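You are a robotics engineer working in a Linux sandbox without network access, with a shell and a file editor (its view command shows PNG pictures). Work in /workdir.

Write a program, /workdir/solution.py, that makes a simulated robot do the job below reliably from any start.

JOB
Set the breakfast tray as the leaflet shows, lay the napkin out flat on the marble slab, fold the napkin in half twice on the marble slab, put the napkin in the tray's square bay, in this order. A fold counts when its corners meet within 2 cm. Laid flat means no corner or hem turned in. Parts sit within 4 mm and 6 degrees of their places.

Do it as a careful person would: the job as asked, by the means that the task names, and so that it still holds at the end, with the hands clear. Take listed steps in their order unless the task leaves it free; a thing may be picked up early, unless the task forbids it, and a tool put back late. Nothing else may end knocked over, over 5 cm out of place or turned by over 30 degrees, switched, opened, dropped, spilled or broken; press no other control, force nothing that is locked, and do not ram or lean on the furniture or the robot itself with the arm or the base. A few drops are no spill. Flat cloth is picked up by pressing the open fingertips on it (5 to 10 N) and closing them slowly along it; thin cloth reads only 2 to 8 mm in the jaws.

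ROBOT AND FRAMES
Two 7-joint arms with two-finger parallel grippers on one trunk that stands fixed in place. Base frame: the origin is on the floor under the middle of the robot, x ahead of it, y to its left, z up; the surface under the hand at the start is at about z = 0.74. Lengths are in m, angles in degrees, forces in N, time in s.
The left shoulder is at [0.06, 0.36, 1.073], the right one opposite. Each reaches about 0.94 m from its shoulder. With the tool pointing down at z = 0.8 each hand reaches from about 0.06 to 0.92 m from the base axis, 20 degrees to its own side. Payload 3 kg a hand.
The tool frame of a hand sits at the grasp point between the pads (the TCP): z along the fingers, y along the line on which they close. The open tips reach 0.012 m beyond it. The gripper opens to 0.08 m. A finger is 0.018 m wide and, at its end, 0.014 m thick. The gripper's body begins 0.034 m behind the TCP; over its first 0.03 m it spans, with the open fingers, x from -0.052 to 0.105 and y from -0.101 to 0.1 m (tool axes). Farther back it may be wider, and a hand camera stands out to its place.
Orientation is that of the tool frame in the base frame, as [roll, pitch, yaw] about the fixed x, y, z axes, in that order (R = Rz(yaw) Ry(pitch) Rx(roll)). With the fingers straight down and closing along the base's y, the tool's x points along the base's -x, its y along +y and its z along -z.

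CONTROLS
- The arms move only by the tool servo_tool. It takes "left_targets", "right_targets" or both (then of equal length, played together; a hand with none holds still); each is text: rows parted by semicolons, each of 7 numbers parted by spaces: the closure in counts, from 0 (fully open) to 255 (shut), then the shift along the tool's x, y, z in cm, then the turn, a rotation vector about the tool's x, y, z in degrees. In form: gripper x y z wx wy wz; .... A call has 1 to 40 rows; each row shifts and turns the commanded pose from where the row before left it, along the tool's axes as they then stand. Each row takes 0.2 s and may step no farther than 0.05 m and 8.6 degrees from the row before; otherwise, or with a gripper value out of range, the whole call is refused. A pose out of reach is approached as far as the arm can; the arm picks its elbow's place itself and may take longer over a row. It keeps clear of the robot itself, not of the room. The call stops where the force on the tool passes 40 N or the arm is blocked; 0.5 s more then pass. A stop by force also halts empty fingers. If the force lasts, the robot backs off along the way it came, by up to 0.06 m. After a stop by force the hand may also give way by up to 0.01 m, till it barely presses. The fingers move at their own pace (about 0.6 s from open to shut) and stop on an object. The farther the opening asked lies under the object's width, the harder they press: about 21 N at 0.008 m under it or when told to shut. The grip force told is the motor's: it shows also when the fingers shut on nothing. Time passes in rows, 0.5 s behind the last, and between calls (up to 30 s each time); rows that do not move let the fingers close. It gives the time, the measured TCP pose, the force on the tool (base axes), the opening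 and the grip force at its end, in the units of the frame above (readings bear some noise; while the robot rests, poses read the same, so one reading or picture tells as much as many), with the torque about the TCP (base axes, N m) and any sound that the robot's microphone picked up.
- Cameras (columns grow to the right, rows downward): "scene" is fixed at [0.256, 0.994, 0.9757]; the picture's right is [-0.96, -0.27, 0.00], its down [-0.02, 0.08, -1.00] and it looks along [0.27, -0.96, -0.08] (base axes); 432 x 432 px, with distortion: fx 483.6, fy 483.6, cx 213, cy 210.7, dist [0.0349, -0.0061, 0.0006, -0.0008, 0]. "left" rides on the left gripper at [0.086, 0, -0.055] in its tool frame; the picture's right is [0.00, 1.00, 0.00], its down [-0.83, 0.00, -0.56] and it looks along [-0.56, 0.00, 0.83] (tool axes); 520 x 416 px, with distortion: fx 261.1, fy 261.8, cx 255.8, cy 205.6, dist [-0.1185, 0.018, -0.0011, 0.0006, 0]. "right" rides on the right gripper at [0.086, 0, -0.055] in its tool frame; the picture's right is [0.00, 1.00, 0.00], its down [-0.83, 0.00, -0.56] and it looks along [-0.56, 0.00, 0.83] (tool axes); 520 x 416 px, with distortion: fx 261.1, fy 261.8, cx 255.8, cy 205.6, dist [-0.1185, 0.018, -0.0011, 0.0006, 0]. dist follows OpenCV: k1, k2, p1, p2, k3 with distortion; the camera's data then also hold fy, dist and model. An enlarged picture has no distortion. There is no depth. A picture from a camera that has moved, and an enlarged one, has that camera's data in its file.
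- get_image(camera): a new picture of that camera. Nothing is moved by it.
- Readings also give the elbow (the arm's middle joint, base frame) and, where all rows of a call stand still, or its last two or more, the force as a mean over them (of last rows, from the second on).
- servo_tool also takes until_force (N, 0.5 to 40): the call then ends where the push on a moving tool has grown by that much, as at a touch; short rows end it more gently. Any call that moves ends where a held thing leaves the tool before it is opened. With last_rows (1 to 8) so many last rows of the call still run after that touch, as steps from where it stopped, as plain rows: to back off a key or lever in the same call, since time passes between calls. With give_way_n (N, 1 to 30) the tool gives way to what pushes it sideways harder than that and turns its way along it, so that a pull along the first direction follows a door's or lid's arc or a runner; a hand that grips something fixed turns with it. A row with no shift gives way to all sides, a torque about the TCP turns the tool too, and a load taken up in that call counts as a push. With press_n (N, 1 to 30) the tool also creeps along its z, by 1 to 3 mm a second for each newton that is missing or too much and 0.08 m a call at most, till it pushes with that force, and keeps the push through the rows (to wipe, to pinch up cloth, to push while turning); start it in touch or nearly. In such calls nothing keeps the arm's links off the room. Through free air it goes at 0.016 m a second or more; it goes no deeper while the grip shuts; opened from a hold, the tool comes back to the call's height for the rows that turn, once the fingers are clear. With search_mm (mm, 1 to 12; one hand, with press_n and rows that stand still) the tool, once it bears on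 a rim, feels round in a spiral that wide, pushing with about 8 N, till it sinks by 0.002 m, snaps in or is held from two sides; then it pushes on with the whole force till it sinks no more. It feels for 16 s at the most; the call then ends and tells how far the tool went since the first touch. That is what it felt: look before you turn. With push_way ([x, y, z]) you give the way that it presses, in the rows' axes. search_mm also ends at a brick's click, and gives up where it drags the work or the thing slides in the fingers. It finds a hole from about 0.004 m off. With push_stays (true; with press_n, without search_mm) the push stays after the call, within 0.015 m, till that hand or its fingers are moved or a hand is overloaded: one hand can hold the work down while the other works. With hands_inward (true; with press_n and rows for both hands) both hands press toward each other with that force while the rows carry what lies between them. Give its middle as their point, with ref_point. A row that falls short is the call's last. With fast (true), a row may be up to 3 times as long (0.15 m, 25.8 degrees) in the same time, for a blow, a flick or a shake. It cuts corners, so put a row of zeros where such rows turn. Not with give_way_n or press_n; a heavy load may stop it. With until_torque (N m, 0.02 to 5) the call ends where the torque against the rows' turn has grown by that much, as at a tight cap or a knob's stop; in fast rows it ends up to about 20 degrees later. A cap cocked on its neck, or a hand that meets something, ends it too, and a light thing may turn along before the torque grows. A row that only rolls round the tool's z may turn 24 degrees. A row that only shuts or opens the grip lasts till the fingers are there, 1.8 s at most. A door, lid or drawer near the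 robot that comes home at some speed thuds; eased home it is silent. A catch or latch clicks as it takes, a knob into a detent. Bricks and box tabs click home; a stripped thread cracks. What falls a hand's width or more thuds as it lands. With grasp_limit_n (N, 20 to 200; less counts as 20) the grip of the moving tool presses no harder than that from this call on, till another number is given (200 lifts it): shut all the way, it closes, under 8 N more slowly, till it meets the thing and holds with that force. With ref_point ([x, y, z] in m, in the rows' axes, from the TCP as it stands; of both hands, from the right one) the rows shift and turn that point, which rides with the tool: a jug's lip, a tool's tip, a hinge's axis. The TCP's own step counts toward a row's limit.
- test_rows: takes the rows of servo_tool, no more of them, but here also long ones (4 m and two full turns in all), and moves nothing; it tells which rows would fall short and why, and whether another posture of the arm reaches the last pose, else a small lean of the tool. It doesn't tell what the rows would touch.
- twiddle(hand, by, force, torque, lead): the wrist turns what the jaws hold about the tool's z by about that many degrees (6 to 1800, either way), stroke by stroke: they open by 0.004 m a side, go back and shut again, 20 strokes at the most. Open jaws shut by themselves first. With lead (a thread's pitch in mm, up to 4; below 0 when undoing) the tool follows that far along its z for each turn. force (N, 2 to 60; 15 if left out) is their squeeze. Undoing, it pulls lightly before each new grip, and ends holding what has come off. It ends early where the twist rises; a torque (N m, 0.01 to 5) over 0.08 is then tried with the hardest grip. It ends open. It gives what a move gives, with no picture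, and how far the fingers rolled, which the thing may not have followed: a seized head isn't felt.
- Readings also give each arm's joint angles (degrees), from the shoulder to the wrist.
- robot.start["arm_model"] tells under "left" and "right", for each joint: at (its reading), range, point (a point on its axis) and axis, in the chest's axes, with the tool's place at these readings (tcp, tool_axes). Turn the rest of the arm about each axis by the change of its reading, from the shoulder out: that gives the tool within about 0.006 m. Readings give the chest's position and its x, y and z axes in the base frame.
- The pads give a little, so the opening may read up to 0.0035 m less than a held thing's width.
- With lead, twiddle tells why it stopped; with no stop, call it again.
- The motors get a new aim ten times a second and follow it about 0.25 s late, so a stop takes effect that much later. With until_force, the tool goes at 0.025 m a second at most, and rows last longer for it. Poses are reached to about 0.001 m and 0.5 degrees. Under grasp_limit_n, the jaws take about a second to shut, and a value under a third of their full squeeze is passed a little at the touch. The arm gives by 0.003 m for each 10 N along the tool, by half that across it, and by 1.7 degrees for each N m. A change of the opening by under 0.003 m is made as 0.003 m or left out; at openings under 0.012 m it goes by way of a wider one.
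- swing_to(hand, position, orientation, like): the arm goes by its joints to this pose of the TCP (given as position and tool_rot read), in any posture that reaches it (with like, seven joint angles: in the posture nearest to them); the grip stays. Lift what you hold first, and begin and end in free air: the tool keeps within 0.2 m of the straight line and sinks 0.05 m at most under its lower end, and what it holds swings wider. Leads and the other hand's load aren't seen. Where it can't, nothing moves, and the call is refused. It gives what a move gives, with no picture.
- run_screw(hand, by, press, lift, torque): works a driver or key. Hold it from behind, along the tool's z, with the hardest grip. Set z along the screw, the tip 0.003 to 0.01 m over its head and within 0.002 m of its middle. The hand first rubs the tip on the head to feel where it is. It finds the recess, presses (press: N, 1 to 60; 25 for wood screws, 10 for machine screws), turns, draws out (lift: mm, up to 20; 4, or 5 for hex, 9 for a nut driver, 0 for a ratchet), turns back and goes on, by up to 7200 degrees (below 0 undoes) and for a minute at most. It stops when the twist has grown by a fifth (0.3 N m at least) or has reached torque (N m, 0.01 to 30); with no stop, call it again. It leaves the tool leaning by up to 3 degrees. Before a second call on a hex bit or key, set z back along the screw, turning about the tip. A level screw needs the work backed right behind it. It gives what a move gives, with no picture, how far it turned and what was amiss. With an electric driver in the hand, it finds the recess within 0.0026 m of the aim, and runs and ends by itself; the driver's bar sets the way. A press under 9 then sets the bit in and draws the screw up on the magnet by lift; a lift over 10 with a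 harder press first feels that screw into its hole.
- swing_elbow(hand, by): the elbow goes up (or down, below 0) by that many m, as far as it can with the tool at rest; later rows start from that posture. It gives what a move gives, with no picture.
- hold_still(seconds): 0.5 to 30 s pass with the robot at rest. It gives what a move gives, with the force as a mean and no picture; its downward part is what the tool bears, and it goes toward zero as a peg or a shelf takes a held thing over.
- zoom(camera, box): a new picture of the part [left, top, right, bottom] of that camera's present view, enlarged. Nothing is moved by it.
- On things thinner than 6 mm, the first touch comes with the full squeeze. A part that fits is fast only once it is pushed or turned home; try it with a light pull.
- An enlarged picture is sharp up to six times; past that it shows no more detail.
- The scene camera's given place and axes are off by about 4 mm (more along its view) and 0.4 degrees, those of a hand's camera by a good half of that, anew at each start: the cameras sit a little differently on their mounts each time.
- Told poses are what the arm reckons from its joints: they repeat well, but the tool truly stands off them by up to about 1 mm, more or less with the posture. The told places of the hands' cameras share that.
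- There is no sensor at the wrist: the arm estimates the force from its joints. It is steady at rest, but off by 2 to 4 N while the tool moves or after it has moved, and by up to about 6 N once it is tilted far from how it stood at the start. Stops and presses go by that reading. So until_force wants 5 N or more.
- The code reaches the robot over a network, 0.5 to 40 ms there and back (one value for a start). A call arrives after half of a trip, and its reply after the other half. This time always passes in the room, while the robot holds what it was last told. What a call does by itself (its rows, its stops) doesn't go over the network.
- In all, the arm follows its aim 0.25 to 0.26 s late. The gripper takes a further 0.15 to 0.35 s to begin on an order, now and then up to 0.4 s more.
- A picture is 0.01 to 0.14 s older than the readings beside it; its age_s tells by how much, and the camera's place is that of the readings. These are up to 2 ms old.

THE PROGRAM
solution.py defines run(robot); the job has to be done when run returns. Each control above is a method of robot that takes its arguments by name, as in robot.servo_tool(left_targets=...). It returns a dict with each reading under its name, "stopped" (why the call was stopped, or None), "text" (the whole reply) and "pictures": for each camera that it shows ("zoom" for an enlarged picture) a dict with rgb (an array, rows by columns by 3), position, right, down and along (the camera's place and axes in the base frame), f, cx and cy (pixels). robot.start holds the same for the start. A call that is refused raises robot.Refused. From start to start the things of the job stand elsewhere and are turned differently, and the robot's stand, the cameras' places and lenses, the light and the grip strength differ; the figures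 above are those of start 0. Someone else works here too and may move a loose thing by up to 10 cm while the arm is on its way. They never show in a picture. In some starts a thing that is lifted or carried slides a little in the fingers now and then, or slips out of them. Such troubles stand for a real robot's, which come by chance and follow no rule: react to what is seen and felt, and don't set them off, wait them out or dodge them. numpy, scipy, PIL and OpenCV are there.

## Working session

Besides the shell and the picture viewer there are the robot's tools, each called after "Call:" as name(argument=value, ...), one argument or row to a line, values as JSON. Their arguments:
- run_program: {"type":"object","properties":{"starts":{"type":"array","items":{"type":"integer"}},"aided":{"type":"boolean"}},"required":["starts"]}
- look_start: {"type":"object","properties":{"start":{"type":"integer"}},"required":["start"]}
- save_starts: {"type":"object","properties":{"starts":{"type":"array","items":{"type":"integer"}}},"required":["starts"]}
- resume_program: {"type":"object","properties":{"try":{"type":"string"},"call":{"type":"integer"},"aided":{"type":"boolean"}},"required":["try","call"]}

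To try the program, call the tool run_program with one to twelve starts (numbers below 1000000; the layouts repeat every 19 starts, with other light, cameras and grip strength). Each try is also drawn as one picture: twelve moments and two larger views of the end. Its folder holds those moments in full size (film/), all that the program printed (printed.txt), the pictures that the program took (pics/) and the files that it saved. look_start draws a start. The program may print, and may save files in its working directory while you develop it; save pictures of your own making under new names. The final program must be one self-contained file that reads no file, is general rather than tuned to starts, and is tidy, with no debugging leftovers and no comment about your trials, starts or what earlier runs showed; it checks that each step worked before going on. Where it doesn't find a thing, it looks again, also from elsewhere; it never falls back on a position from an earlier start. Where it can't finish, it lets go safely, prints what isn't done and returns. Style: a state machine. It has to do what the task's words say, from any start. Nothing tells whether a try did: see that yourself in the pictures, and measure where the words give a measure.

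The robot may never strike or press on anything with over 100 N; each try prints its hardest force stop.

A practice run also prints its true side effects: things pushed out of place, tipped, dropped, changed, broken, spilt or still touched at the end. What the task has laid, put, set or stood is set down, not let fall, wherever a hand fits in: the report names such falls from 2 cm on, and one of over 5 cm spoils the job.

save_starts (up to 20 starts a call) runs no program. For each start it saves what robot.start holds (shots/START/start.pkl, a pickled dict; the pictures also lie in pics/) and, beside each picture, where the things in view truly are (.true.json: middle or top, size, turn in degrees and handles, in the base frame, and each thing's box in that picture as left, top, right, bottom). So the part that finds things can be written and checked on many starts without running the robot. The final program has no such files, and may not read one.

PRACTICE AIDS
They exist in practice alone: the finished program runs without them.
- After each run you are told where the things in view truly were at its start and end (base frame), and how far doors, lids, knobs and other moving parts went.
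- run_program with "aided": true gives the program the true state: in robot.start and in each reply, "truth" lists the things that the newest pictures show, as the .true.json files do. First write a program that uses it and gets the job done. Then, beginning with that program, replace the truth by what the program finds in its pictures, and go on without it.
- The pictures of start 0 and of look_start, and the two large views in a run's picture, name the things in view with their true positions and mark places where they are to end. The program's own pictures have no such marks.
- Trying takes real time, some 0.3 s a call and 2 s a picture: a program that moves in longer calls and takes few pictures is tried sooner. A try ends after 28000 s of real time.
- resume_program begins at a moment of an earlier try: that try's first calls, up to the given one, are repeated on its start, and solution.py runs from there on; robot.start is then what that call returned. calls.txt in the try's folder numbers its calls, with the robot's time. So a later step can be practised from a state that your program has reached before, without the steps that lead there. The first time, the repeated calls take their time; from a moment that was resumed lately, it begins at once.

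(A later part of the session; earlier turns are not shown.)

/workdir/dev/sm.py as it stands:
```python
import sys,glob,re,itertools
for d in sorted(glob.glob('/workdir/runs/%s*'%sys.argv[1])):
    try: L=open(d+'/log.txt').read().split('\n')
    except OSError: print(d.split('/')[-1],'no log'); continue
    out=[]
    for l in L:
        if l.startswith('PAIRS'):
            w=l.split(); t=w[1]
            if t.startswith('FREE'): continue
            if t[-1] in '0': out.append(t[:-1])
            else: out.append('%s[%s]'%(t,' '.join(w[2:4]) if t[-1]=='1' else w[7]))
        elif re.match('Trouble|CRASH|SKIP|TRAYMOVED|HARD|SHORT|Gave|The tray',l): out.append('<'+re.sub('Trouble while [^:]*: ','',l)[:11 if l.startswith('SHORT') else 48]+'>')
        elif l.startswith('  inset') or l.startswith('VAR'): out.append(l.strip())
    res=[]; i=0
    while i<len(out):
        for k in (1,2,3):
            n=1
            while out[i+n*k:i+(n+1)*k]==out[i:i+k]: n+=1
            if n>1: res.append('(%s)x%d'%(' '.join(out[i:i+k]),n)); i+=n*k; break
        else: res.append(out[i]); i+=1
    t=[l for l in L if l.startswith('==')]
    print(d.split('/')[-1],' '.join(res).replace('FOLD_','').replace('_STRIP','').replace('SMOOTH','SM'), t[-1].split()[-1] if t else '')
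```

Call:
run_program(
  starts=[361,362,365,366,367,369,370,372,373,376,378,379],
  aided=true,
)

```text
start 361: the program ran to its end; ended at 1228 s after 706 calls; force stops 1, the hardest at 40 N; side effects: none; picture: runs/064_start361/film.png
truly, at the start (base frame, m): blue coffee beaker middle [0.46, 0.215, 0.773], turned 96.0 degrees; small honey pot middle [0.704, 0.304, 0.766], turned 170.0 degrees; yellow egg cup middle [0.799, 0.211, 0.763], turned -121.0 degrees; boiled egg middle [0.585, 0.213, 0.767], turned -59.0 degrees; salt shaker middle [0.571, 0.343, 0.769], turned -16.0 degrees; pepper shaker middle [0.379, 0.354, 0.769], turned -150.0 degrees; green butter pot middle [0.323, 0.207, 0.754], turned -157.0 degrees; napkin middle [0.409, -0.063, 0.755], its own corners [[0.443, -0.031, 0.741], [0.498, -0.092, 0.759], [0.437, -0.183, 0.741], [0.303, 0.031, 0.743]], 33% lying open; marble slab top [0.495, -0.06, 0.74], turned 90.0 degrees; breakfast tray middle [0.488, -0.406, 0.756], turned -90.0 degrees; wooden egg rest middle [0.46, 0.32, 0.749], turned -90.0 degrees; breakfast leaflet middle [0.738, -0.061, 0.873], turned -94.0 degrees; clear sight tube middle [0.585, -0.605, 0.774], turned -90.0 degrees; cork stopper middle [0.515, -0.603, 0.765], turned -90.0 degrees; red feeder roof middle [0.525, 0.5, 0.78], turned 0.0 degrees; fat ball middle [0.355, 0.45, 0.781], turned -90.0 degrees
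truly, at the end (base frame, m): blue coffee beaker middle [0.626, -0.479, 0.78], turned -53.0 degrees; small honey pot middle [0.626, -0.335, 0.773], turned 96.0 degrees; yellow egg cup middle [0.611, -0.407, 0.77], turned 166.0 degrees; boiled egg middle [0.611, -0.407, 0.802], turned -90.0 degrees; salt shaker middle [0.555, -0.336, 0.776], turned -47.0 degrees; pepper shaker middle [0.556, -0.476, 0.776], turned 138.0 degrees; green butter pot middle [0.549, -0.406, 0.761], turned 136.0 degrees; napkin middle [0.42, -0.401, 0.751], its own corners [[0.352, -0.32, 0.75], [0.344, -0.324, 0.75], [0.335, -0.325, 0.751], [0.347, -0.323, 0.756]], 25% lying open; marble slab top [0.495, -0.06, 0.74], turned 90.0 degrees; tray's square bay top [0.421, -0.406, 0.747], turned -90.0 degrees; fat ball middle [0.355, 0.53, 0.781], turned -90.0 degrees; fat ball middle [0.355, 0.61, 0.781], turned -90.0 degrees; level float middle [0.44, -0.605, 0.785], turned -90.0 degrees; slotted plant pot middle [0.355, -0.61, 0.771], turned -90.0 degrees; fat ball middle [0.355, 0.45, 0.781], turned -90.0 degrees; red feeder roof middle [0.525, 0.5, 0.78], turned 0.0 degrees

start 362: the program ran to its end; ended at 867 s after 537 calls; force stops 0; side effects: none; picture: runs/064_start362/film.png
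truly, at the start (base frame, m): blue coffee beaker middle [0.672, 0.2, 0.773], turned -5.0 degrees; small honey pot middle [0.672, 0.307, 0.766], turned 75.0 degrees; yellow egg cup middle [0.588, 0.185, 0.763], turned -89.0 degrees; boiled egg middle [0.45, 0.362, 0.767], turned 161.0 degrees; salt shaker middle [0.512, 0.217, 0.769], turned 134.0 degrees; pepper shaker middle [0.744, 0.307, 0.769], turned 138.0 degrees; green butter pot middle [0.451, 0.226, 0.754], turned -135.0 degrees; napkin middle [0.537, -0.094, 0.753], its own corners [[0.565, -0.07, 0.74], [0.629, -0.139, 0.75], [0.541, -0.24, 0.741], [0.404, -0.033, 0.742]], 35% lying open; marble slab top [0.595, -0.06, 0.74], turned 90.0 degrees; tray's square bay top [0.521, -0.406, 0.747], turned -90.0 degrees; wooden egg rest middle [0.56, 0.32, 0.749], turned -90.0 degrees; fat ball middle [0.455, 0.45, 0.781], turned -90.0 degrees; red feeder roof middle [0.625, 0.5, 0.78], turned 0.0 degrees; fat ball middle [0.455, 0.53, 0.781], turned -90.0 degrees; breakfast tray middle [0.588, -0.406, 0.756], turned -90.0 degrees; breakfast leaflet middle [0.821, -0.058, 0.873], turned -88.0 degrees
truly, at the end (base frame, m): blue coffee beaker middle [0.727, -0.478, 0.78], turned -80.0 degrees; small honey pot middle [0.726, -0.334, 0.773], turned 87.0 degrees; yellow egg cup middle [0.711, -0.406, 0.77], turned -105.0 degrees; boiled egg middle [0.711, -0.406, 0.802], turned 101.0 degrees; salt shaker middle [0.655, -0.337, 0.776], turned 44.0 degrees; pepper shaker middle [0.655, -0.476, 0.776], turned -11.0 degrees; green butter pot middle [0.651, -0.407, 0.761], turned -134.0 degrees; napkin middle [0.518, -0.401, 0.75], its own corners [[0.44, -0.322, 0.75], [0.442, -0.325, 0.749], [0.446, -0.325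, 0.748], [0.439, -0.325, 0.755]], 26% lying open; marble slab top [0.595, -0.06, 0.74], turned 90.0 degrees; tray's square bay top [0.521, -0.406, 0.747], turned -90.0 degrees; fat ball middle [0.455, 0.53, 0.781], turned -90.0 degrees; slotted plant pot middle [0.455, -0.61, 0.771], turned -90.0 degrees; fat ball middle [0.455, 0.45, 0.781], turned -90.0 degrees; level float middle [0.54, -0.605, 0.785], turned -90.0 degrees; slotted plant pot middle [0.455, -0.693, 0.771], turned -90.0 degrees; cork stopper middle [0.615, -0.603, 0.765], turned -90.0 degrees

start 365: the program ran to its end; ended at 998 s after 631 calls; force stops 0; side effects: none; picture: runs/064_start365/film.png
truly, at the start (base frame, m): blue coffee beaker middle [0.742, 0.414, 0.773], turned -73.0 degrees; small honey pot middle [0.644, 0.435, 0.766], turned 95.0 degrees; yellow egg cup middle [0.42, 0.345, 0.763], turned 30.0 degrees; boiled egg middle [0.739, 0.501, 0.767], turned 53.0 degrees; salt shaker middle [0.387, 0.495, 0.769], turned -3.0 degrees; pepper shaker middle [0.602, 0.37, 0.769], turned 33.0 degrees; green butter pot middle [0.365, 0.44, 0.754], turned 70.0 degrees; napkin middle [0.522, 0.062, 0.757], its own corners [[0.542, 0.097, 0.741], [0.621, 0.05, 0.767], [0.554, -0.043, 0.741], [0.385, 0.117, 0.741]], 37% lying open; tray's square bay top [0.471, -0.256, 0.747], turned -90.0 degrees; wooden egg rest middle [0.51, 0.47, 0.749], turned -90.0 degrees; fat ball middle [0.405, 0.6, 0.781], turned -90.0 degrees; breakfast tray middle [0.538, -0.256, 0.756], turned -90.0 degrees; breakfast leaflet middle [0.787, 0.093, 0.873], turned -92.0 degrees; fat ball middle [0.405, 0.68, 0.781], turned -90.0 degrees; red feeder roof middle [0.575, 0.65, 0.78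], turned 0.0 degrees
truly, at the end (base frame, m): blue coffee beaker middle [0.676, -0.328, 0.78], turned 137.0 degrees; small honey pot middle [0.675, -0.183, 0.773], turned 50.0 degrees; yellow egg cup middle [0.661, -0.255, 0.77], turned -30.0 degrees; boiled egg middle [0.661, -0.255, 0.802], turned -146.0 degrees; salt shaker middle [0.605, -0.186, 0.776], turned -49.0 degrees; pepper shaker middle [0.606, -0.326, 0.776], turned -44.0 degrees; green butter pot middle [0.599, -0.256, 0.761], turned 21.0 degrees; napkin middle [0.47, -0.253, 0.751], its own corners [[0.401, -0.164, 0.749], [0.402, -0.171, 0.749], [0.402, -0.166, 0.748], [0.402, -0.177, 0.756]], 25% lying open; marble slab top [0.545, 0.09, 0.74], turned 90.0 degrees; tray's square bay top [0.471, -0.256, 0.747], turned -90.0 degrees; fat ball middle [0.405, 0.6, 0.781], turned -90.0 degrees; slotted plant pot middle [0.405, -0.543, 0.771], turned -90.0 degrees; slotted plant pot middle [0.405, -0.626, 0.771], turned -90.0 degrees; fat ball middle [0.405, 0.68, 0.781], turned -90.0 degrees; slotted plant pot middle [0.405, -0.46, 0.771], turned -90.0 degrees; parsley seedling middle [0.405, -0.703, 0.787], turned -90.0 degrees

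start 366: the program ran to its end; ended at 1053 s after 670 calls; force stops 0; side effects: none; picture: runs/064_start366/film.png
truly, at the start (base frame, m): blue coffee beaker middle [0.81, 0.248, 0.773], turned 38.0 degrees; small honey pot middle [0.751, 0.333, 0.766], turned -120.0 degrees; yellow egg cup middle [0.634, 0.227, 0.763], turned -93.0 degrees; boiled egg middle [0.71, 0.234, 0.767], turned -140.0 degrees; salt shaker middle [0.544, 0.224, 0.769], turned 178.0 degrees; pepper shaker middle [0.489, 0.233, 0.769], turned -145.0 degrees; green butter pot middle [0.444, 0.177, 0.754], turned 81.0 degrees; napkin middle [0.638, -0.044, 0.756], its own corners [[0.654, -0.016, 0.741], [0.733, -0.039, 0.743], [0.705, -0.144, 0.742], [0.497, 0.008, 0.741]], 34% lying open; marble slab top [0.645, -0.06, 0.74], turned 90.0 degrees; tray's square bay top [0.571, -0.406, 0.747], turned -90.0 degrees; wooden egg rest middle [0.61, 0.32, 0.749], turned -90.0 degrees; fat ball middle [0.505, 0.45, 0.781], turned -90.0 degrees; breakfast tray middle [0.638, -0.406, 0.756], turned -90.0 degrees; fat ball middle [0.505, 0.53, 0.781], turned -90.0 degrees; red feeder roof middle [0.675, 0.5, 0.78], turned 0.0 degrees
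truly, at the end (base frame, m): blue coffee beaker middle [0.777, -0.478, 0.78], turned -112.0 degrees; small honey pot middle [0.776, -0.335, 0.773], turned 148.0 degrees; yellow egg cup middle [0.762, -0.406, 0.77], turned -123.0 degrees; boiled egg middle [0.762, -0.406, 0.802], turned 146.0 degrees; salt shaker middle [0.705, -0.337, 0.776], turned 148.0 degrees; pepper shaker middle [0.706, -0.476, 0.776], turned 155.0 degrees; green butter pot middle [0.7, -0.404, 0.761], turned 4.0 degrees; napkin middle [0.569, -0.401, 0.75], its own corners [[0.491, -0.321, 0.75], [0.494, -0.324, 0.749], [0.491, -0.325, 0.748], [0.489, -0.324, 0.75]], 25% lying open; marble slab top [0.645, -0.06, 0.74], turned 90.0 degrees; tray's square bay top [0.571, -0.406, 0.747], turned -90.0 degrees; slotted plant pot middle [0.505, -0.61, 0.771], turned -90.0 degrees; slotted plant pot middle [0.505, -0.693, 0.771], turned -90.0 degrees; level float middle [0.59, -0.605, 0.785], turned -90.0 degrees; slotted plant pot middle [0.505, -0.776, 0.771], turned -90.0 degrees; red feeder roof middle [0.675, 0.5, 0.78], turned 0.0 degrees; cork stopper middle [0.665, -0.603, 0.765], turned -90.0 degrees

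start 367: the program ran to its end; ended at 1019 s after 624 calls; force stops 0; side effects: none; picture: runs/064_start367/film.png
truly, at the start (base frame, m): blue coffee beaker middle [0.737, 0.303, 0.773], turned 149.0 degrees; small honey pot middle [0.827, 0.339, 0.766], turned 22.0 degrees; yellow egg cup middle [0.624, 0.276, 0.763], turned 163.0 degrees; boiled egg middle [0.533, 0.246, 0.767], turned 13.0 degrees; salt shaker middle [0.69, 0.406, 0.769], turned -18.0 degrees; pepper shaker middle [0.488, 0.316, 0.769], turned 83.0 degrees; green butter pot middle [0.478, 0.37, 0.754], turned 176.0 degrees; napkin middle [0.621, -0.012, 0.755], its own corners [[0.653, 0.0, 0.741], [0.675, -0.08, 0.741], [0.563, -0.175, 0.741], [0.544, 0.111, 0.741]], 40% lying open; marble slab top [0.645, -0.01, 0.74], turned 90.0 degrees; tray's square bay top [0.571, -0.356, 0.747], turned -90.0 degrees; wooden egg rest middle [0.61, 0.37, 0.749], turned -90.0 degrees; breakfast tray middle [0.638, -0.356, 0.756], turned -90.0 degrees; fat ball middle [0.505, 0.5, 0.781], turned -90.0 degrees; red feeder roof middle [0.675, 0.55, 0.78], turned 0.0 degrees; fat ball middle [0.505, 0.58, 0.781], turned -90.0 degrees
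truly, at the end (base frame, m): blue coffee beaker middle [0.777, -0.428, 0.78], turned -1.0 degrees; small honey pot middle [0.776, -0.283, 0.773], turned 8.0 degrees; yellow egg cup middle [0.762, -0.356, 0.77], turned 117.0 degrees; boiled egg middle [0.762, -0.356, 0.802], turned -37.0 degrees; salt shaker middle [0.705, -0.286, 0.776], turned -53.0 degrees; pepper shaker middle [0.705, -0.426, 0.776], turned 24.0 degrees; green butter pot middle [0.699, -0.354, 0.761], turned -162.0 degrees; napkin middle [0.565, -0.349, 0.749], its own corners [[0.49, -0.268, 0.749], [0.485, -0.274, 0.749], [0.489, -0.274, 0.748], [0.488, -0.272, 0.749]], 25% lying open; marble slab top [0.645, -0.01, 0.74], turned 90.0 degrees; tray's square bay top [0.571, -0.356, 0.747], turned -90.0 degrees; fat ball middle [0.505, 0.58, 0.781], turned -90.0 degrees; slotted plant pot middle [0.505, -0.56, 0.771], turned -90.0 degrees; fat ball middle [0.505, 0.5, 0.781], turned -90.0 degrees; slotted plant pot middle [0.505, -0.643, 0.771], turned -90.0 degrees; level float middle [0.59, -0.555, 0.785], turned -90.0 degrees; slotted plant pot middle [0.505, -0.726, 0.771], turned -90.0 degrees

start 369: the program ran to its end; ended at 945 s after 589 calls; force stops 0; side effects: none; picture: runs/064_start369/film.png
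truly, at the start (base frame, m): blue coffee beaker middle [0.757, 0.23, 0.773], turned 67.0 degrees; small honey pot middle [0.475, 0.257, 0.766], turned -92.0 degrees; yellow egg cup middle [0.727, 0.346, 0.763], turned -162.0 degrees; boiled egg middle [0.647, 0.236, 0.767], turned 109.0 degrees; salt shaker middle [0.576, 0.249, 0.769], turned 47.0 degrees; pepper shaker middle [0.534, 0.413, 0.769], turned -35.0 degrees; green butter pot middle [0.467, 0.365, 0.754], turned -56.0 degrees; napkin middle [0.64, -0.015, 0.755], its own corners [[0.679, 0.011, 0.741], [0.732, -0.07, 0.762], [0.636, -0.119, 0.741], [0.548, 0.088, 0.741]], 36% lying open; marble slab top [0.645, -0.01, 0.74], turned 90.0 degrees; tray's square bay top [0.571, -0.356, 0.747], turned -90.0 degrees; wooden egg rest middle [0.61, 0.37, 0.749], turned -90.0 degrees; fat ball middle [0.505, 0.5, 0.781], turned -90.0 degrees; breakfast tray middle [0.638, -0.356, 0.756], turned -90.0 degrees; red feeder roof middle [0.675, 0.55, 0.78], turned 0.0 degrees; fat ball middle [0.505, 0.58, 0.781], turned -90.0 degrees; level float middle [0.59, -0.555, 0.785], turned -90.0 degrees
truly, at the end (base frame, m): blue coffee beaker middle [0.777, -0.429, 0.78], turned -83.0 degrees; small honey pot middle [0.776, -0.282, 0.773], turned -74.0 degrees; yellow egg cup middle [0.761, -0.356, 0.77], turned 153.0 degrees; boiled egg middle [0.761, -0.356, 0.802], turned 64.0 degrees; salt shaker middle [0.705, -0.287, 0.776], turned -42.0 degrees; pepper shaker middle [0.706, -0.426, 0.776], turned -36.0 degrees; green butter pot middle [0.699, -0.355, 0.761], turned -137.0 degrees; napkin middle [0.566, -0.351, 0.749], its own corners [[0.491, -0.268, 0.748], [0.491, -0.276, 0.748], [0.494, -0.274,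 0.748], [0.49, -0.273, 0.749]], 26% lying open; marble slab top [0.645, -0.01, 0.74], turned 90.0 degrees; tray's square bay top [0.571, -0.356, 0.747], turned -90.0 degrees; fat ball middle [0.505, 0.58, 0.781], turned -90.0 degrees; fat ball middle [0.505, 0.5, 0.781], turned -90.0 degrees; slotted plant pot middle [0.505, -0.56, 0.771], turned -90.0 degrees; fat ball middle [0.505, 0.66, 0.781], turned -90.0 degrees; slotted plant pot middle [0.505, -0.643, 0.771], turned -90.0 degrees; level float middle [0.59, -0.555, 0.785], turned -90.0 degrees

start 370: the program ran to its end; ended at 1010 s after 609 calls; force stops 0; side effects: none; picture: runs/064_start370/film.png
truly, at the start (base frame, m): blue coffee beaker middle [0.734, 0.238, 0.773], turned 49.0 degrees; small honey pot middle [0.581, 0.313, 0.766], turned -177.0 degrees; yellow egg cup middle [0.604, 0.179, 0.763], turned 91.0 degrees; boiled egg middle [0.411, 0.304, 0.767], turned 22.0 degrees; salt shaker middle [0.406, 0.202, 0.769], turned -167.0 degrees; pepper shaker middle [0.337, 0.308, 0.769], turned 6.0 degrees; green butter pot middle [0.339, 0.187, 0.754], turned -107.0 degrees; napkin middle [0.444, -0.107, 0.754], its own corners [[0.47, -0.066, 0.741], [0.533, -0.131, 0.742], [0.438, -0.238, 0.741], [0.295, -0.041, 0.741]], 40% lying open; marble slab top [0.495, -0.06, 0.74], turned 90.0 degrees; tray's square bay top [0.421, -0.406, 0.747], turned -90.0 degrees; breakfast tray middle [0.488, -0.406, 0.756], turned -90.0 degrees; wooden egg rest middle [0.46, 0.32, 0.749], turned -90.0 degrees; clear sight tube middle [0.585, -0.605, 0.774], turned -90.0 degrees; breakfast leaflet middle [0.764, -0.063, 0.873], turned -86.0 degrees; cork stopper middle [0.515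, -0.603, 0.765], turned -90.0 degrees; red feeder roof middle [0.525, 0.5, 0.78], turned 0.0 degrees
truly, at the end (base frame, m): blue coffee beaker middle [0.627, -0.478, 0.78], turned -42.0 degrees; small honey pot middle [0.625, -0.334, 0.773], turned -160.0 degrees; yellow egg cup middle [0.61, -0.405, 0.77], turned 76.0 degrees; boiled egg middle [0.61, -0.405, 0.802], turned -7.0 degrees; salt shaker middle [0.555, -0.336, 0.776], turned 103.0 degrees; pepper shaker middle [0.554, -0.476, 0.776], turned -69.0 degrees; green butter pot middle [0.552, -0.405, 0.761], turned -152.0 degrees; napkin middle [0.421, -0.401, 0.75], its own corners [[0.34, -0.324, 0.754], [0.344, -0.325, 0.748], [0.344, -0.323, 0.753], [0.345, -0.32, 0.754]], 25% lying open; marble slab top [0.495, -0.06, 0.74], turned 90.0 degrees; tray's square bay top [0.421, -0.406, 0.747], turned -90.0 degrees; fat ball middle [0.355, 0.53, 0.781], turned -90.0 degrees; fat ball middle [0.355, 0.61, 0.781], turned -90.0 degrees; level float middle [0.44, -0.605, 0.785], turned -90.0 degrees; slotted plant pot middle [0.355, -0.61, 0.771], turned -90.0 degrees; fat ball middle [0.355, 0.45, 0.781], turned -90.0 degrees; red feeder roof middle [0.525, 0.5, 0.78], turned 0.0 degrees

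start 372: the program ran to its end; ended at 1546 s after 890 calls; force stops 0; side effects: none; picture: runs/064_start372/film.png
truly, at the start (base frame, m): blue coffee beaker middle [0.659, 0.195, 0.773], turned -113.0 degrees; small honey pot middle [0.793, 0.238, 0.766], turned 173.0 degrees; yellow egg cup middle [0.545, 0.133, 0.763], turned 20.0 degrees; boiled egg middle [0.455, 0.139, 0.767], turned -95.0 degrees; salt shaker middle [0.344, 0.288, 0.769], turned -51.0 degrees; pepper shaker middle [0.437, 0.239, 0.769], turned -164.0 degrees; green butter pot middle [0.372, 0.204, 0.754], turned -31.0 degrees; napkin middle [0.489, -0.18, 0.757], its own corners [[0.507, -0.142, 0.741], [0.588, -0.186, 0.768], [0.512, -0.279, 0.741], [0.342, -0.117, 0.741]], 36% lying open; marble slab top [0.545, -0.11, 0.74], turned 90.0 degrees; tray's square bay top [0.471, -0.456, 0.747], turned -90.0 degrees; wooden egg rest middle [0.51, 0.27, 0.749], turned -90.0 degrees; breakfast tray middle [0.538, -0.456, 0.756], turned -90.0 degrees; fat ball middle [0.405, 0.4, 0.781], turned -90.0 degrees; red feeder roof middle [0.575, 0.45, 0.78], turned 0.0 degrees; fat ball middle [0.405, 0.48, 0.781], turned -90.0 degrees
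truly, at the end (base frame, m): blue coffee beaker middle [0.676, -0.529, 0.78], turned 157.0 degrees; small honey pot middle [0.676, -0.384, 0.773], turned -143.0 degrees; yellow egg cup middle [0.66, -0.455, 0.77], turned -25.0 degrees; boiled egg middle [0.66, -0.455, 0.802], turned -154.0 degrees; salt shaker middle [0.605, -0.385, 0.776], turned -157.0 degrees; pepper shaker middle [0.605, -0.526, 0.776], turned 138.0 degrees; green butter pot middle [0.601, -0.455, 0.761], turned -105.0 degrees; napkin middle [0.467, -0.452, 0.75], its own corners [[0.386, -0.379, 0.748], [0.389, -0.381, 0.749], [0.388, -0.371, 0.753], [0.389, -0.378, 0.762]], 26% lying open; marble slab top [0.545, -0.11, 0.74], turned 90.0 degrees; tray's square bay top [0.471, -0.456, 0.747], turned -90.0 degrees; fat ball middle [0.405, 0.56, 0.781], turned -90.0 degrees; slotted plant pot middle [0.405, -0.66, 0.771], turned -90.0 degrees; short roof peg middle [0.4, 0.647, 0.767], turned -90.0 degrees; short roof peg middle [0.445, 0.647, 0.767], turned -90.0 degrees; level float middle [0.49, -0.655, 0.785], turned -90.0 degrees; cork stopper middle [0.565, -0.653, 0.765], turned -90.0 degrees

start 373: the program ran to its end; ended at 1525 s after 881 calls; force stops 0; side effects: none; picture: runs/064_start373/film.png
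truly, at the start (base frame, m): blue coffee beaker middle [0.719, 0.211, 0.773], turned -146.0 degrees; small honey pot middle [0.83, 0.221, 0.766], turned 34.0 degrees; yellow egg cup middle [0.75, 0.333, 0.763], turned -42.0 degrees; boiled egg middle [0.627, 0.196, 0.767], turned -132.0 degrees; salt shaker middle [0.554, 0.193, 0.769], turned -176.0 degrees; pepper shaker middle [0.527, 0.251, 0.769], turned -90.0 degrees; napkin middle [0.588, -0.06, 0.755], its own corners [[0.611, -0.02, 0.741], [0.678, -0.07, 0.741], [0.615, -0.14, 0.741], [0.462, 0.007, 0.741]], 36% lying open; marble slab top [0.645, -0.06, 0.74], turned 90.0 degrees; tray's square bay top [0.571, -0.406, 0.747], turned -90.0 degrees; wooden egg rest middle [0.61, 0.32, 0.749], turned -90.0 degrees; fat ball middle [0.505, 0.45, 0.781], turned -90.0 degrees; breakfast tray middle [0.638, -0.406, 0.756], turned -90.0 degrees; red feeder roof middle [0.675, 0.5, 0.78], turned 0.0 degrees; slotted plant pot middle [0.505, -0.61, 0.771], turned -90.0 degrees; level float middle [0.59, -0.605, 0.785], turned -90.0 degrees; cork stopper middle [0.665, -0.603, 0.765], turned -90.0 degrees
truly, at the end (base frame, m): blue coffee beaker middle [0.776, -0.478, 0.78], turned 64.0 degrees; small honey pot middle [0.777, -0.333, 0.773], turned 55.0 degrees; yellow egg cup middle [0.761, -0.407, 0.77], turned -57.0 degrees; boiled egg middle [0.761, -0.407, 0.802], turned -147.0 degrees; salt shaker middle [0.704, -0.336, 0.776], turned 94.0 degrees; pepper shaker middle [0.705, -0.476, 0.776], turned -136.0 degrees; green butter pot middle [0.7, -0.405, 0.761], turned 47.0 degrees; napkin middle [0.572, -0.401, 0.75], its own corners [[0.488, -0.329, 0.752], [0.492, -0.321, 0.753], [0.493, -0.33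, 0.751], [0.505, -0.322, 0.751]], 26% lying open; marble slab top [0.645, -0.06, 0.74], turned 90.0 degrees; tray's square bay top [0.571, -0.406, 0.747], turned -90.0 degrees; slotted plant pot middle [0.505, -0.61, 0.771], turned -90.0 degrees; slotted plant pot middle [0.505, -0.693, 0.771], turned -90.0 degrees; level float middle [0.59, -0.605, 0.785], turned -90.0 degrees; slotted plant pot middle [0.505, -0.776, 0.771], turned -90.0 degrees; cork stopper middle [0.665, -0.603, 0.765], turned -90.0 degrees; red feeder roof middle [0.675, 0.5, 0.78], turned 0.0 degrees

start 376: the program ran to its end; ended at 1012 s after 618 calls; force stops 0; side effects: none; picture: runs/064_start376/film.png
truly, at the start (base frame, m): blue coffee beaker middle [0.66, 0.289, 0.773], turned -142.0 degrees; small honey pot middle [0.759, 0.391, 0.766], turned 10.0 degrees; yellow egg cup middle [0.574, 0.338, 0.763], turned -82.0 degrees; boiled egg middle [0.626, 0.429, 0.767], turned 114.0 degrees; salt shaker middle [0.39, 0.299, 0.769], turned 6.0 degrees; pepper shaker middle [0.396, 0.397, 0.769], turned -24.0 degrees; green butter pot middle [0.471, 0.315, 0.754], turned -175.0 degrees; napkin middle [0.533, 0.043, 0.756], its own corners [[0.548, 0.08, 0.741], [0.623, 0.043, 0.746], [0.57, -0.077, 0.741], [0.401, 0.103, 0.742]], 35% lying open; marble slab top [0.545, 0.04, 0.74], turned 90.0 degrees; tray's square bay top [0.471, -0.306, 0.747], turned -90.0 degrees; breakfast tray middle [0.538, -0.306, 0.756], turned -90.0 degrees; wooden egg rest middle [0.51, 0.42, 0.749], turned -90.0 degrees; fat ball middle [0.405, 0.55, 0.781], turned -90.0 degrees; red feeder roof middle [0.575, 0.6, 0.78], turned 0.0 degrees; breakfast leaflet middle [0.821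, 0.035, 0.873], turned -88.0 degrees; clear sight tube middle [0.635, -0.505, 0.774], turned -90.0 degrees
truly, at the end (base frame, m): blue coffee beaker middle [0.677, -0.378, 0.78], turned 82.0 degrees; small honey pot middle [0.676, -0.233, 0.773], turned -79.0 degrees; yellow egg cup middle [0.661, -0.306, 0.77], turned -157.0 degrees; boiled egg middle [0.661, -0.306, 0.802], turned 113.0 degrees; salt shaker middle [0.605, -0.236, 0.776], turned -84.0 degrees; pepper shaker middle [0.605, -0.376, 0.776], turned -84.0 degrees; green butter pot middle [0.599, -0.305, 0.761], turned 42.0 degrees; napkin middle [0.472, -0.3, 0.75], its own corners [[0.393, -0.223, 0.754], [0.402, -0.221, 0.748], [0.397, -0.224, 0.749], [0.397, -0.222, 0.752]], 26% lying open; marble slab top [0.545, 0.04, 0.74], turned 90.0 degrees; tray's square bay top [0.471, -0.306, 0.747], turned -90.0 degrees; fat ball middle [0.405, 0.55, 0.781], turned -90.0 degrees; fat ball middle [0.405, 0.63, 0.781], turned -90.0 degrees; slotted plant pot middle [0.405, -0.593, 0.771], turned -90.0 degrees; slotted plant pot middle [0.405, -0.51, 0.771], turned -90.0 degrees; level float middle [0.49, -0.505, 0.785], turned -90.0 degrees; slotted plant pot middle [0.405, -0.676, 0.771], turned -90.0 degrees

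start 378: the program ran to its end; ended at 1809 s after 994 calls; force stops 0; side effects: none; picture: runs/064_start378/film.png
truly, at the start (base frame, m): blue coffee beaker middle [0.843, 0.279, 0.773], turned 122.0 degrees; small honey pot middle [0.499, 0.259, 0.766], turned -169.0 degrees; yellow egg cup middle [0.472, 0.397, 0.763], turned 13.0 degrees; boiled egg middle [0.417, 0.307, 0.767], turned -101.0 degrees; salt shaker middle [0.711, 0.322, 0.769], turned 44.0 degrees; pepper shaker middle [0.677, 0.232, 0.769], turned -154.0 degrees; green butter pot middle [0.438, 0.235, 0.754], turned -13.0 degrees; napkin middle [0.575, 0.016, 0.756], its own corners [[0.622, 0.049, 0.741], [0.648, -0.031, 0.758], [0.57, -0.116, 0.741], [0.498, 0.133, 0.741]], 34% lying open; marble slab top [0.595, -0.01, 0.74], turned 90.0 degrees; tray's square bay top [0.521, -0.356, 0.747], turned -90.0 degrees; breakfast tray middle [0.588, -0.356, 0.756], turned -90.0 degrees; wooden egg rest middle [0.56, 0.37, 0.749], turned -90.0 degrees; cork stopper middle [0.615, -0.553, 0.765], turned -90.0 degrees; clear sight tube middle [0.685, -0.555, 0.774], turned -90.0 degrees; level float middle [0.54, -0.555, 0.785], turned -90.0 degrees; fat ball middle [0.455, 0.5, 0.781], turned -90.0 degrees
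truly, at the end (base frame, m): blue coffee beaker middle [0.726, -0.428, 0.78], turned 2.0 degrees; small honey pot middle [0.725, -0.284, 0.773], turned -133.0 degrees; yellow egg cup middle [0.711, -0.356, 0.77], turned -2.0 degrees; boiled egg middle [0.711, -0.356, 0.802], turned -172.0 degrees; salt shaker middle [0.655, -0.287, 0.776], turned -45.0 degrees; pepper shaker middle [0.654, -0.426, 0.776], turned 146.0 degrees; green butter pot middle [0.649, -0.355, 0.761], turned -94.0 degrees; napkin middle [0.518, -0.352, 0.75], its own corners [[0.443, -0.27, 0.755], [0.448, -0.273, 0.752], [0.449, -0.269, 0.748], [0.438, -0.278, 0.762]], 26% lying open; marble slab top [0.595, -0.01, 0.74], turned 90.0 degrees; tray's square bay top [0.521, -0.356, 0.747], turned -90.0 degrees; fat ball middle [0.455, 0.58, 0.781], turned -90.0 degrees; slotted plant pot middle [0.455, -0.56, 0.771], turned -90.0 degrees; fat ball middle [0.455, 0.5, 0.781], turned -90.0 degrees; fat ball middle [0.455, 0.66, 0.781], turned -90.0 degrees; slotted plant pot middle [0.455, -0.643, 0.771], turned -90.0 degrees; level float middle [0.54, -0.555, 0.785], turned -90.0 degrees

start 379: the program ran to its end; ended at 1147 s after 683 calls; force stops 0; side effects: none; picture: runs/064_start379/film.png
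truly, at the start (base frame, m): blue coffee beaker middle [0.81, 0.336, 0.773], turned -60.0 degrees; small honey pot middle [0.698, 0.419, 0.766], turned 13.0 degrees; yellow egg cup middle [0.609, 0.336, 0.763], turned -156.0 degrees; boiled egg middle [0.48, 0.309, 0.767], turned -82.0 degrees; salt shaker middle [0.486, 0.373, 0.769], turned -62.0 degrees; pepper shaker middle [0.541, 0.292, 0.769], turned -85.0 degrees; green butter pot middle [0.466, 0.456, 0.754], turned -93.0 degrees; napkin middle [0.575, 0.026, 0.756], its own corners [[0.607, 0.074, 0.741], [0.681, 0.018, 0.746], [0.603, -0.067, 0.741], [0.444, 0.108, 0.742]], 35% lying open; marble slab top [0.595, 0.04, 0.74], turned 90.0 degrees; tray's square bay top [0.521, -0.306, 0.747], turned -90.0 degrees; wooden egg rest middle [0.56, 0.42, 0.749], turned -90.0 degrees; breakfast leaflet middle [0.83, 0.056, 0.873], turned -94.0 degrees; breakfast tray middle [0.588, -0.306, 0.756], turned -90.0 degrees; fat ball middle [0.455, 0.55, 0.781], turned -90.0 degrees; red feeder roof middle [0.625, 0.6, 0.78], turned 0.0 degrees; fat ball middle [0.455, 0.63, 0.781], turned -90.0 degrees
truly, at the end (base frame, m): blue coffee beaker middle [0.727, -0.378, 0.78], turned 180.0 degrees; small honey pot middle [0.726, -0.233, 0.773], turned 59.0 degrees; yellow egg cup middle [0.711, -0.305, 0.77], turned 130.0 degrees; boiled egg middle [0.711, -0.305, 0.802], turned -168.0 degrees; salt shaker middle [0.655, -0.236, 0.776], turned 169.0 degrees; pepper shaker middle [0.655, -0.376, 0.776], turned -154.0 degrees; green butter pot middle [0.649, -0.307, 0.761], turned -45.0 degrees; napkin middle [0.521, -0.301, 0.75], its own corners [[0.441, -0.228, 0.751], [0.445, -0.219, 0.749], [0.441, -0.225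, 0.749], [0.451, -0.221, 0.749]], 25% lying open; marble slab top [0.595, 0.04, 0.74], turned 90.0 degrees; tray's square bay top [0.521, -0.306, 0.747], turned -90.0 degrees; fat ball middle [0.455, 0.55, 0.781], turned -90.0 degrees; slotted plant pot middle [0.455, -0.593, 0.771], turned -90.0 degrees; fat ball middle [0.455, 0.63, 0.781], turned -90.0 degrees; slotted plant pot middle [0.455, -0.51, 0.771], turned -90.0 degrees; slotted plant pot middle [0.455, -0.676, 0.771], turned -90.0 degrees; level float middle [0.54, -0.505, 0.785], turned -90.0 degrees
```

```bash
cd /workdir; python3 dev/sm.py 064; for d in runs/064*; do echo $d $(grep "^PAIRS" $d/log.txt | tail -1) $(grep "  meet" $d/log.txt | tail -1); done
```

```text
064_start361 <the egg cup is not where it was.> SPREAD OFFER TURN_OVER SM <HARD 662.9 {'press_n': 4} stopped in row 7 (righ> OFFER FOLD1[12/10 16/5] (SPREAD)x2 (SM)x3 OFFER FOLD1[12/8 13/12] STROKE1[10/8 12/11] OFFER1[10/8 10/10] FOLD2[19/19] STROKE2[20/20] OFFER2[20/20] stow[21/21] (stow[19/19])x2 stow[18/18] STOW2[18/18] <The tray is set, and the napkin lies folded in i> 1219.2
064_start362 SPREAD (SM)x2 OFFER FOLD1[4/3 7/2] STROKE1[4/3 6/2] OFFER1[5/4 7/3] OFFER1[5/4 7/4] FOLD2[11/11] STROKE2[10/8] OFFER2[11/9] stow[10/7] (stow[9/7])x2 stow[10/7] STOW2[10/7] <The tray is set, and the napkin lies folded in i> 851.4
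064_start365 SPREAD (SM)x3 (OFFER)x2 FOLD1[5/4 12/8] STROKE1[3/3 10/7] OFFER1[5/5 12/10] OFFER1[5/5 10/10] FOLD2[12/12] STROKE2[11/11] OFFER2[12/12] stow[12/9] (stow[14/11])x2 stow[15/13] STOW2[15/13] <The tray is set, and the napkin lies folded in i> 979.4
064_start366 <the honey pot is not where it was.> <the napkin was not caught.> <SHORT left > SPREAD (SM)x2 OFFER FOLD1[2/2 4/4] STROKE1[2/2 5/4] OFFER1[2/2 3/3] OFFER1[1/1 3/3] FOLD2[8/7] STROKE2[8/7] OFFER2[7/6] stow[7/6] stow[8/7] stow[7/7] stow[5/5] STOW2[5/5] <The tray is set, and the napkin lies folded in i> 1043.0
064_start367 <the salt shaker is not where it was.> SPREAD (SM)x2 OFFER FOLD1[4/4 5/5] STROKE1[4/4 4/4] OFFER1[4/4 5/4] OFFER1[4/3 4/4] FOLD2[10/10] STROKE2[9/9] OFFER2[10/10] (stow[9/9])x2 stow[10/10] stow[8/8] STOW2[8/8] <The tray is set, and the napkin lies folded in i> 1000.8
064_start369 SPREAD (SM)x2 OFFER FOLD1[4/3 5/4] STROKE1[3/3 5/4] (OFFER1[3/3 4/4])x2 FOLD2[8/8] STROKE2[9/9] OFFER2[9/9] (stow[9/9])x3 stow[8/8] STOW2[8/8] <The tray is set, and the napkin lies folded in i> 930.7
064_start370 <the honey pot is not where it was.> <SHORT right> SPREAD (SM)x2 OFFER TURN_OVER SM OFFER FOLD1[7/4 19/6] STROKE1[5/4 18/6] OFFER1[8/4 18/6] FOLD2[16/14] STROKE2[15/14] OFFER2[15/14] (stow[11/10])x3 stow[8/5] STOW2[8/5] <The tray is set, and the napkin lies folded in i> 997.7
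064_start372 <SHORT left > (SPREAD)x3 (SM)x2 OFFER FOLD1[5/2 17/17] STROKE1[6/2 16/16] OFFER1[5/2 17/17] FOLD2[25/25] (SPREAD)x3 <SHORT left > SPREAD OFFER TURN_OVER SM OFFER FOLD1[8/6 10/7] STROKE1[7/5 8/6] OFFER1[8/8 8/7] FOLD2[18/18] STROKE2[17/17] OFFER2[17/17] (stow[13/13])x2 stow[14/7] stow[14/3] STOW2[14/3] <The tray is set, and the napkin lies folded in i> 1534.0
064_start373 <the honey pot is not where it was.> <the right hand was stopped on its way (stopped i> SPREAD SM OFFER TURN_OVER SM OFFER FOLD1[36/30 52/51] (SPREAD)x4 (SM)x2 OFFER FOLD1[8/7 20/20] STROKE1[8/7 18/17] OFFER1[7/7 19/19] OFFER1[8/8 18/18] FOLD2[19/19] STROKE2[17/17] OFFER2[18/18] (stow[18/18])x2 stow[17/17] stow[18/17] STOW2[18/18] <The tray is set, and the napkin lies folded in i> 1506.2
064_start376 <SHORT left > (SPREAD)x2 (SM)x2 OFFER FOLD1[7/7 8/6] STROKE1[6/6 6/5] OFFER1[7/4 7/7] OFFER1[7/7 7/5] FOLD2[10/8] STROKE2[11/9] OFFER2[11/9] stow[12/9] stow[11/9] stow[10/9] stow[11/9] STOW2[11/9] <The tray is set, and the napkin lies folded in i> 999.0
064_start378 (SPREAD)x2 (SM)x3 OFFER TURN_OVER SM OFFER FOLD1[3/3 7/6] STROKE1[2/2 6/5] OFFER1[2/2 7/6] OFFER1[2/1 9/8] <the napkin's end was not well caught.> OFFER1[2/1 16/9] OFFER1[2/1 22/17] FOLD2[214/214] (SPREAD)x3 OFFER TURN_OVER SM OFFER FOLD1[13/4 13/12] STROKE1[12/4 12/12] OFFER1[13/12 14/6] OFFER1[12/12 14/7] FOLD2[20/14] STROKE2[20/15] OFFER2[20/15] stow[20/15] stow[20/16] stow[17/13] stow[20/14] STOW2[20/14] <The tray is set, and the napkin lies folded in i> 1793.6
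064_start379 SPREAD TURN (SM)x3 OFFER MIDDLE OFFER FOLD1[6/6 14/14] STROKE1[7/7 12/12] (OFFER1[6/6 12/12])x2 FOLD2[13/13] STROKE2[14/14] OFFER2[13/13] (stow[13/13])x2 (stow[12/12])x2 STOW2[12/12] <The tray is set, and the napkin lies folded in i> 1133.1
runs/064_start361 PAIRS STOW2 7/3 8/6 9/9 9/9 13/12 18/18 z [10. 10. 11. 16.] meet 9.0 [173. 171.]
runs/064_start362 PAIRS STOW2 4/4 4/4 6/3 7/3 7/7 10/7 z [10. 9. 8. 15.] meet 8.0 [170. 168.]
runs/064_start365 PAIRS STOW2 2/2 5/5 7/7 9/6 14/11 15/13 z [ 9. 9. 8. 16.] meet 13.0 [168. 169.]
runs/064_start366 PAIRS STOW2 3/2 3/3 4/4 4/4 4/4 5/5 z [10. 9. 8. 10.] meet 7.0 [168. 168.]
runs/064_start367 PAIRS STOW2 2/2 4/4 4/4 4/4 6/6 8/8 z [9. 9. 8. 9.] meet 8.0 [170. 167.]
runs/064_start369 PAIRS STOW2 3/3 4/4 4/4 5/5 7/7 8/8 z [8. 8. 8. 9.] meet 10.0 [171. 168.]
runs/064_start370 PAIRS STOW2 3/3 4/4 5/2 6/6 7/4 8/5 z [14. 8. 13. 14.] meet 6.0 [171. 171.]
runs/064_start372 PAIRS STOW2 4/4 10/8 11/10 11/7 13/3 14/3 z [ 8. 9. 13. 22.] meet 5.0 [171. 168.]
runs/064_start373 PAIRS STOW2 5/5 9/9 9/9 13/13 14/14 18/18 z [12. 13. 11. 11.] meet 12.0 [170. 176.]
runs/064_start376 PAIRS STOW2 4/2 5/4 6/6 6/4 6/5 11/9 z [14. 8. 9. 12.] meet 6.0 [168. 172.]
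runs/064_start378 PAIRS STOW2 6/4 7/6 9/6 12/9 15/11 20/14 z [15. 12. 8. 22.] meet 14.0 [170. 172.]
runs/064_start379 PAIRS STOW2 4/3 6/6 7/7 10/10 11/11 12/12 z [11. 9. 9. 9.] meet 14.0 [170. 167.]
```

```bash
cd /workdir; grep -n -B12 -A12 "was stopped on its way" runs/064_start373/log.txt | cut -c1-420; echo ------; grep -n -B8 -A8 "HARD" runs/064_start361/log.txt | cut -c1-300
```

```text
137-  down salt shaker [-0.25 -0.4   0.  ] 0.85
138-  grip 0.0292 24.2
139-  in hand salt shaker [1.8 7.2 2.4] 0.7 0.72
140-  tray [ 0.6387 -0.4061  0.148 ] 0.83 1.0
141-  lower [-0.1397  0.2688  0.2005  0.2998  0.1475  0.1681] [ 0.5 -0.1  2.4] stopped in row 8 (right hand): the force on the tool changed by as much as was asked; the commanded pose now lies on the row's line, as far along as the tool got
142-  confirm salt shaker [ 0.   -0.15  0.  ] 0.86
143-== SET_PART 440.1
144-pepper shaker
145-  plan right pepper shaker -0.93 [ 0.5266  0.2516  0.784  75.     -0.      0.    ] [ 0.7057 -0.4759  0.791  15.     -0.      0.    ] False
146-  hover pepper shaker [0.5275 0.2503 0.74  ] [ 0.9  -1.35  0.  ] 0.67
147-  down pepper shaker [0.3 0.3 0. ] 0.72
148-  grip 0.0292 24.3
149:Trouble while seating a part: the right hand was stopped on its way (stopped in row 7 (right hand): the held thing left the tool; the commanded pose is now the measured one).
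150-== FREE_PART 456.0
151-== CHECK_TRAY 456.0
152-  tray [ 0.6383 -0.4056  0.3865] 0.69 1.0
153-  tray [ 0.6382 -0.4061  0.1881] 0.85 1.0
154-  confirm egg cup [-1.2 -1.4  0. ] 0.51
155-  confirm egg [-0.1 -0.4  0. ] 0.72
156-  confirm honey pot [-3.6  -0.55  0.  ] 0.5
157-  confirm beaker [-0.95  0.    0.  ] 0.54
158-  confirm butter pot [-0.95  0.65  0.  ] 0.87
159-  confirm salt shaker [-0.4  0.4  0. ] 0.96
160-  tray [ 0.6379 -0.4062  0.2783] 0.76 1.0
161-  confirm egg cup [8.8  7.85 0.  ] 0.55
------
214-PAIRS SMOOTH0 315/315 322/322 322/322 327/327 452/452 458/458 z [10.  1.  7.  5.]
215-== READ_NAPKIN 629.8
216-  v17
217-  sheet (array([-0.0426,  0.0444,  1.6287]), array([0.3264, 0.3297]), np.float64(0.962))
218-  flat 01 0.91 [  0.2886   0.141  -90.6837] 11 0.98 [ 0.2938 -0.183   0.7615] 00 0.97 [   0.607     0.1515 -176.6371] 10 0.96 [ 0.6171 -0.1707 93.7965]
219-  v18 01 0.91 (0.289 0.141 -91) 11 0.98 (0.294 -0.183 1)
220-== OFFER 641.6
221-  end [-0.2051  0.2026] [-0.2022 -0.1214]
222:HARD 662.9 {'press_n': 4} stopped in row 7 (right hand): the force on the tool passed its limit at 40 N (the readings are from after the stop); the commanded pose is now the me
223-  drag stopped in row 7 (right hand): the force on the tool passed its limit at 40 N (the readings are from after the stop); the commanded pose is now the measured one [ 0.4646 -0.1834  0.1   ] [-0.3936  0.1898 -0.2   ] [-0.2 -0.1  0.7] [0.7 0.4 3.2]
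224-NAP OFFER0 [[0.57, 0.144, 0.749], [0.569, -0.177, 0.741], [0.253, -0.175, 0.719], [0.253, 0.143, 0.733]] 0.97 0.75
225-PAIRS OFFER0 317/316 317/317 318/318 321/321 450/450 451/450 z [  9.   1. -21.  -7.]
226-== READ_NAPKIN 664.2
227-  v20
228-  sheet (array([-0.0698,  0.0452,  0.3967]), array([0.3045, 0.3255]), np.float64(0.967))
229-  follow [-3.      1.8    -0.8929] 0.97
230-  end [-0.2425  0.2088] [-0.2475 -0.1152]
```

```bash
cd /workdir; grep -n -B22 -A60 "not well caught" runs/064_start378/log.txt | grep -v "elbow\|SWING" | cut -c1-260
```

```text
323-== OFFER 966.9
324-  end [-0.2413  0.087 ] [-0.2374 -0.0699]
326-  drag None [ 0.3224 -0.1134  0.1   ] [-0.9167 -0.4757 -0.1   ] [-0.5 -0.5  2.6] [ 0.1 -0.8  2. ]
327-NAP OFFER1 [[0.666, 0.085, 0.742], [0.667, 0.086, 0.741], [0.357, 0.087, 0.716], [0.353, 0.08, 0.72]] 0.49 0.749
328-PAIRS OFFER1 2/1 9/8 310/309 311/310 314/313 315/314 z [  2.   1. -24. -20.]
329-== READ_NAPKIN 987.6
331-  v50
332-  sheet (array([-0.072 ,  0.0152,  0.2566]), array([0.3009, 0.1624]), np.float64(0.954))
333-  follow [-1.2     1.8    -0.0611] 0.95
334-  end [-0.2451  0.0953] [-0.2453 -0.0617]
335-== FOLD 999.9
338-  joints -30 0.028 [29.3, 21.5, 8.6, 140.8, -123.6, 18.6, 67.2] [29.5, 21.4, 8.6, 141.1, -121.7, 18.8, 66.4] None
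339-NAP under [[0.666, 0.085, 0.742], [0.667, 0.086, 0.741], [0.355, 0.083, 0.719], [0.365, 0.08, 0.75]] 0.49 0.773
340-NAP shut [[0.66, 0.078, 0.742], [0.661, 0.079, 0.741], [0.36, 0.082, 0.713], [0.366, 0.075, 0.754]] 0.47 0.765
341-  intool left 0.0008 [13.5 -0.4  8.6]
342-  intool right 0.0032
343-  v53
344-  v54
345:Trouble while folding the napkin: the napkin's end was not well caught.
346-== FREE_NAPKIN 1022.6
349-NAP FREE_NAPKIN1 [[0.66, 0.078, 0.742], [0.661, 0.079, 0.741], [0.362, 0.085, 0.712], [0.348, 0.077, 0.725]] 0.48 0.749
350-PAIRS FREE_NAPKIN1 2/1 21/16 300/298 300/299 312/312 313/313 z [  2.   1. -28. -15.]
351-== READ_NAPKIN 1044.8
353-  v56
354-  sheet (array([-0.0774,  0.0118, -1.278 ]), array([0.2944, 0.1624]), np.float64(0.954))
355-  follow [-6.48   1.32  -1.588] 0.94
356-  end [-0.2494  0.0967] [-0.2539 -0.0603]
357-== OFFER 1051.9
358-  end [-0.2494  0.0967] [-0.2539 -0.0603]
360-  drag None [ 0.0619  0.7802 -0.1   ] [ 0.328   0.1923 -0.1   ] [-2.  -0.1  4.6] [-2.6  0.2  4.3]
361-NAP OFFER1 [[0.687, 0.085, 0.742], [0.688, 0.086, 0.741], [0.364, 0.086, 0.741], [0.369, 0.078, 0.754]] 0.51 0.755
362-PAIRS OFFER1 2/1 16/9 318/318 319/319 323/323 324/324 z [ 2.  1.  1. 14.]
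363-== READ_NAPKIN 1074.4
364-  v58
365-  sheet (array([-0.0623,  0.0153, -0.224 ]), array([0.3216, 0.162 ]), np.float64(0.964))
366-  follow [-0.48    2.52   -0.3665] 0.94
367-  end [-0.223  0.096] [-0.224 -0.061]
368-== OFFER 1085.9
369-  end [-0.223  0.096] [-0.224 -0.061]
370-  drag None [0.4358 0.959  0.2   ] [ 0.5035  0.2557 -0.3   ] [-0.1  0.5  2.9] [1.4 0.3 3.7]
371-NAP OFFER1 [[0.662, 0.087, 0.742], [0.663, 0.088, 0.741], [0.362, 0.084, 0.712], [0.347, 0.075, 0.726]] 0.48 0.748
372-PAIRS OFFER1 2/1 22/17 302/300 302/301 316/315 317/316 z [  2.   1. -28. -14.]
373-== READ_NAPKIN 1106.5
374-  v60
375-  sheet (array([-0.0738,  0.0153,  0.9512]), array([0.2971, 0.1619]), np.float64(0.964))
376-  follow [0.     0.48   0.3665] 0.94
377-  end [-0.2485  0.094 ] [-0.2475 -0.063 ]
378-== FOLD 1118.0
381-  joints -30 0.028 [29.0, 21.5, 8.7, 140.8, -124.3, 18.3, 67.9] [30.0, 21.4, 8.6, 141.1, -122.2, 19.4, 67.4] None
382-NAP under [[0.662, 0.087, 0.742], [0.663, 0.088, 0.741], [0.36, 0.082, 0.735], [0.367, 0.076, 0.762]] 0.47 0.773
383-NAP shut [[0.657, 0.089, 0.742], [0.658, 0.09, 0.741], [0.352, 0.075, 0.711], [0.364, 0.074, 0.758]] 0.48 0.763
384-  intool left 0.0022 [13.7 -0.5  3.6]
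385-  intool right 0.0027
386-  v63
387-  v64
388-  carry (array([  0.3933,   0.0617,   0.9002, -89.3407]), 0.0022) (array([ 0.3958, -0.0647,  0.9004, 90.2658]), 0.0027) 
389-  taut 0.06270383266707669 0.06580427417729033 0.15701464777522206 -0.005095770728110058 [-1.7 -1.2  0. ] [-1.1  2.9  0.1]
390-NAP taut [[0.603, 0.095, 0.741], [0.603, 0.095, 0.741], [0.378, -0.066, 0.754], [0.394, 0.078, 0.895]] 0.36 0.896
391-  intool left 0.0022 [14.4 -0.2  4. ]
392-  intool right 0.0027
393-  carry (array([  0.4737,   0.0636,   0.8779, -89.473 ]), 0.0022) (array([ 0.4761, -0.0655,  0.878 , 90.6799]), 0.0027) 
394-  carry (array([  0.5287,   0.0636,   0.8276, -89.468 ]), 0.0022) (array([ 0.5316, -0.0648,  0.8276, 90.6658]), 0.0027) 
395-NAP k1 [[0.603, 0.095, 0.741], [0.603, 0.095, 0.741], [0.427, -0.076, 0.741], [0.529, 0.077, 0.822]] 0.29 0.823
396-  v67 99 0.84 (0.605 0.096 -174)
397-  v68 99 0.80 (0.622 -0.063 97)
398-  checks [ 0.48 -1.68] 0.5996886512414614
399-  carry (array([  0.5636,   0.0726,   0.7932, -84.9462]), 0.0022) (array([ 0.5761, -0.0544,  0.7927, 95.2465]), 0.0027) 
400-  carry (array([  0.5911,   0.0749,   0.7677, -84.6589]), 0.0022) (array([ 0.6037, -0.0526,  0.7671, 95.1359]), 0.0029) 
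401-NAP end [[0.604, 0.096, 0.741], [0.603, 0.096, 0.741], [0.47, -0.072, 0.753], [0.588, 0.088, 0.763]] 0.24 0.777
402-  intool left 0.0022 [22.2 22.6 17.8] [22.3 21.7 18.2] [13.8 -0.4  3.6]
403-  intool right 0.0029
404-  v70 99 0.88 (0.609 0.097 185)
405-  v71 99 0.86 (0.627 -0.066 96)
```

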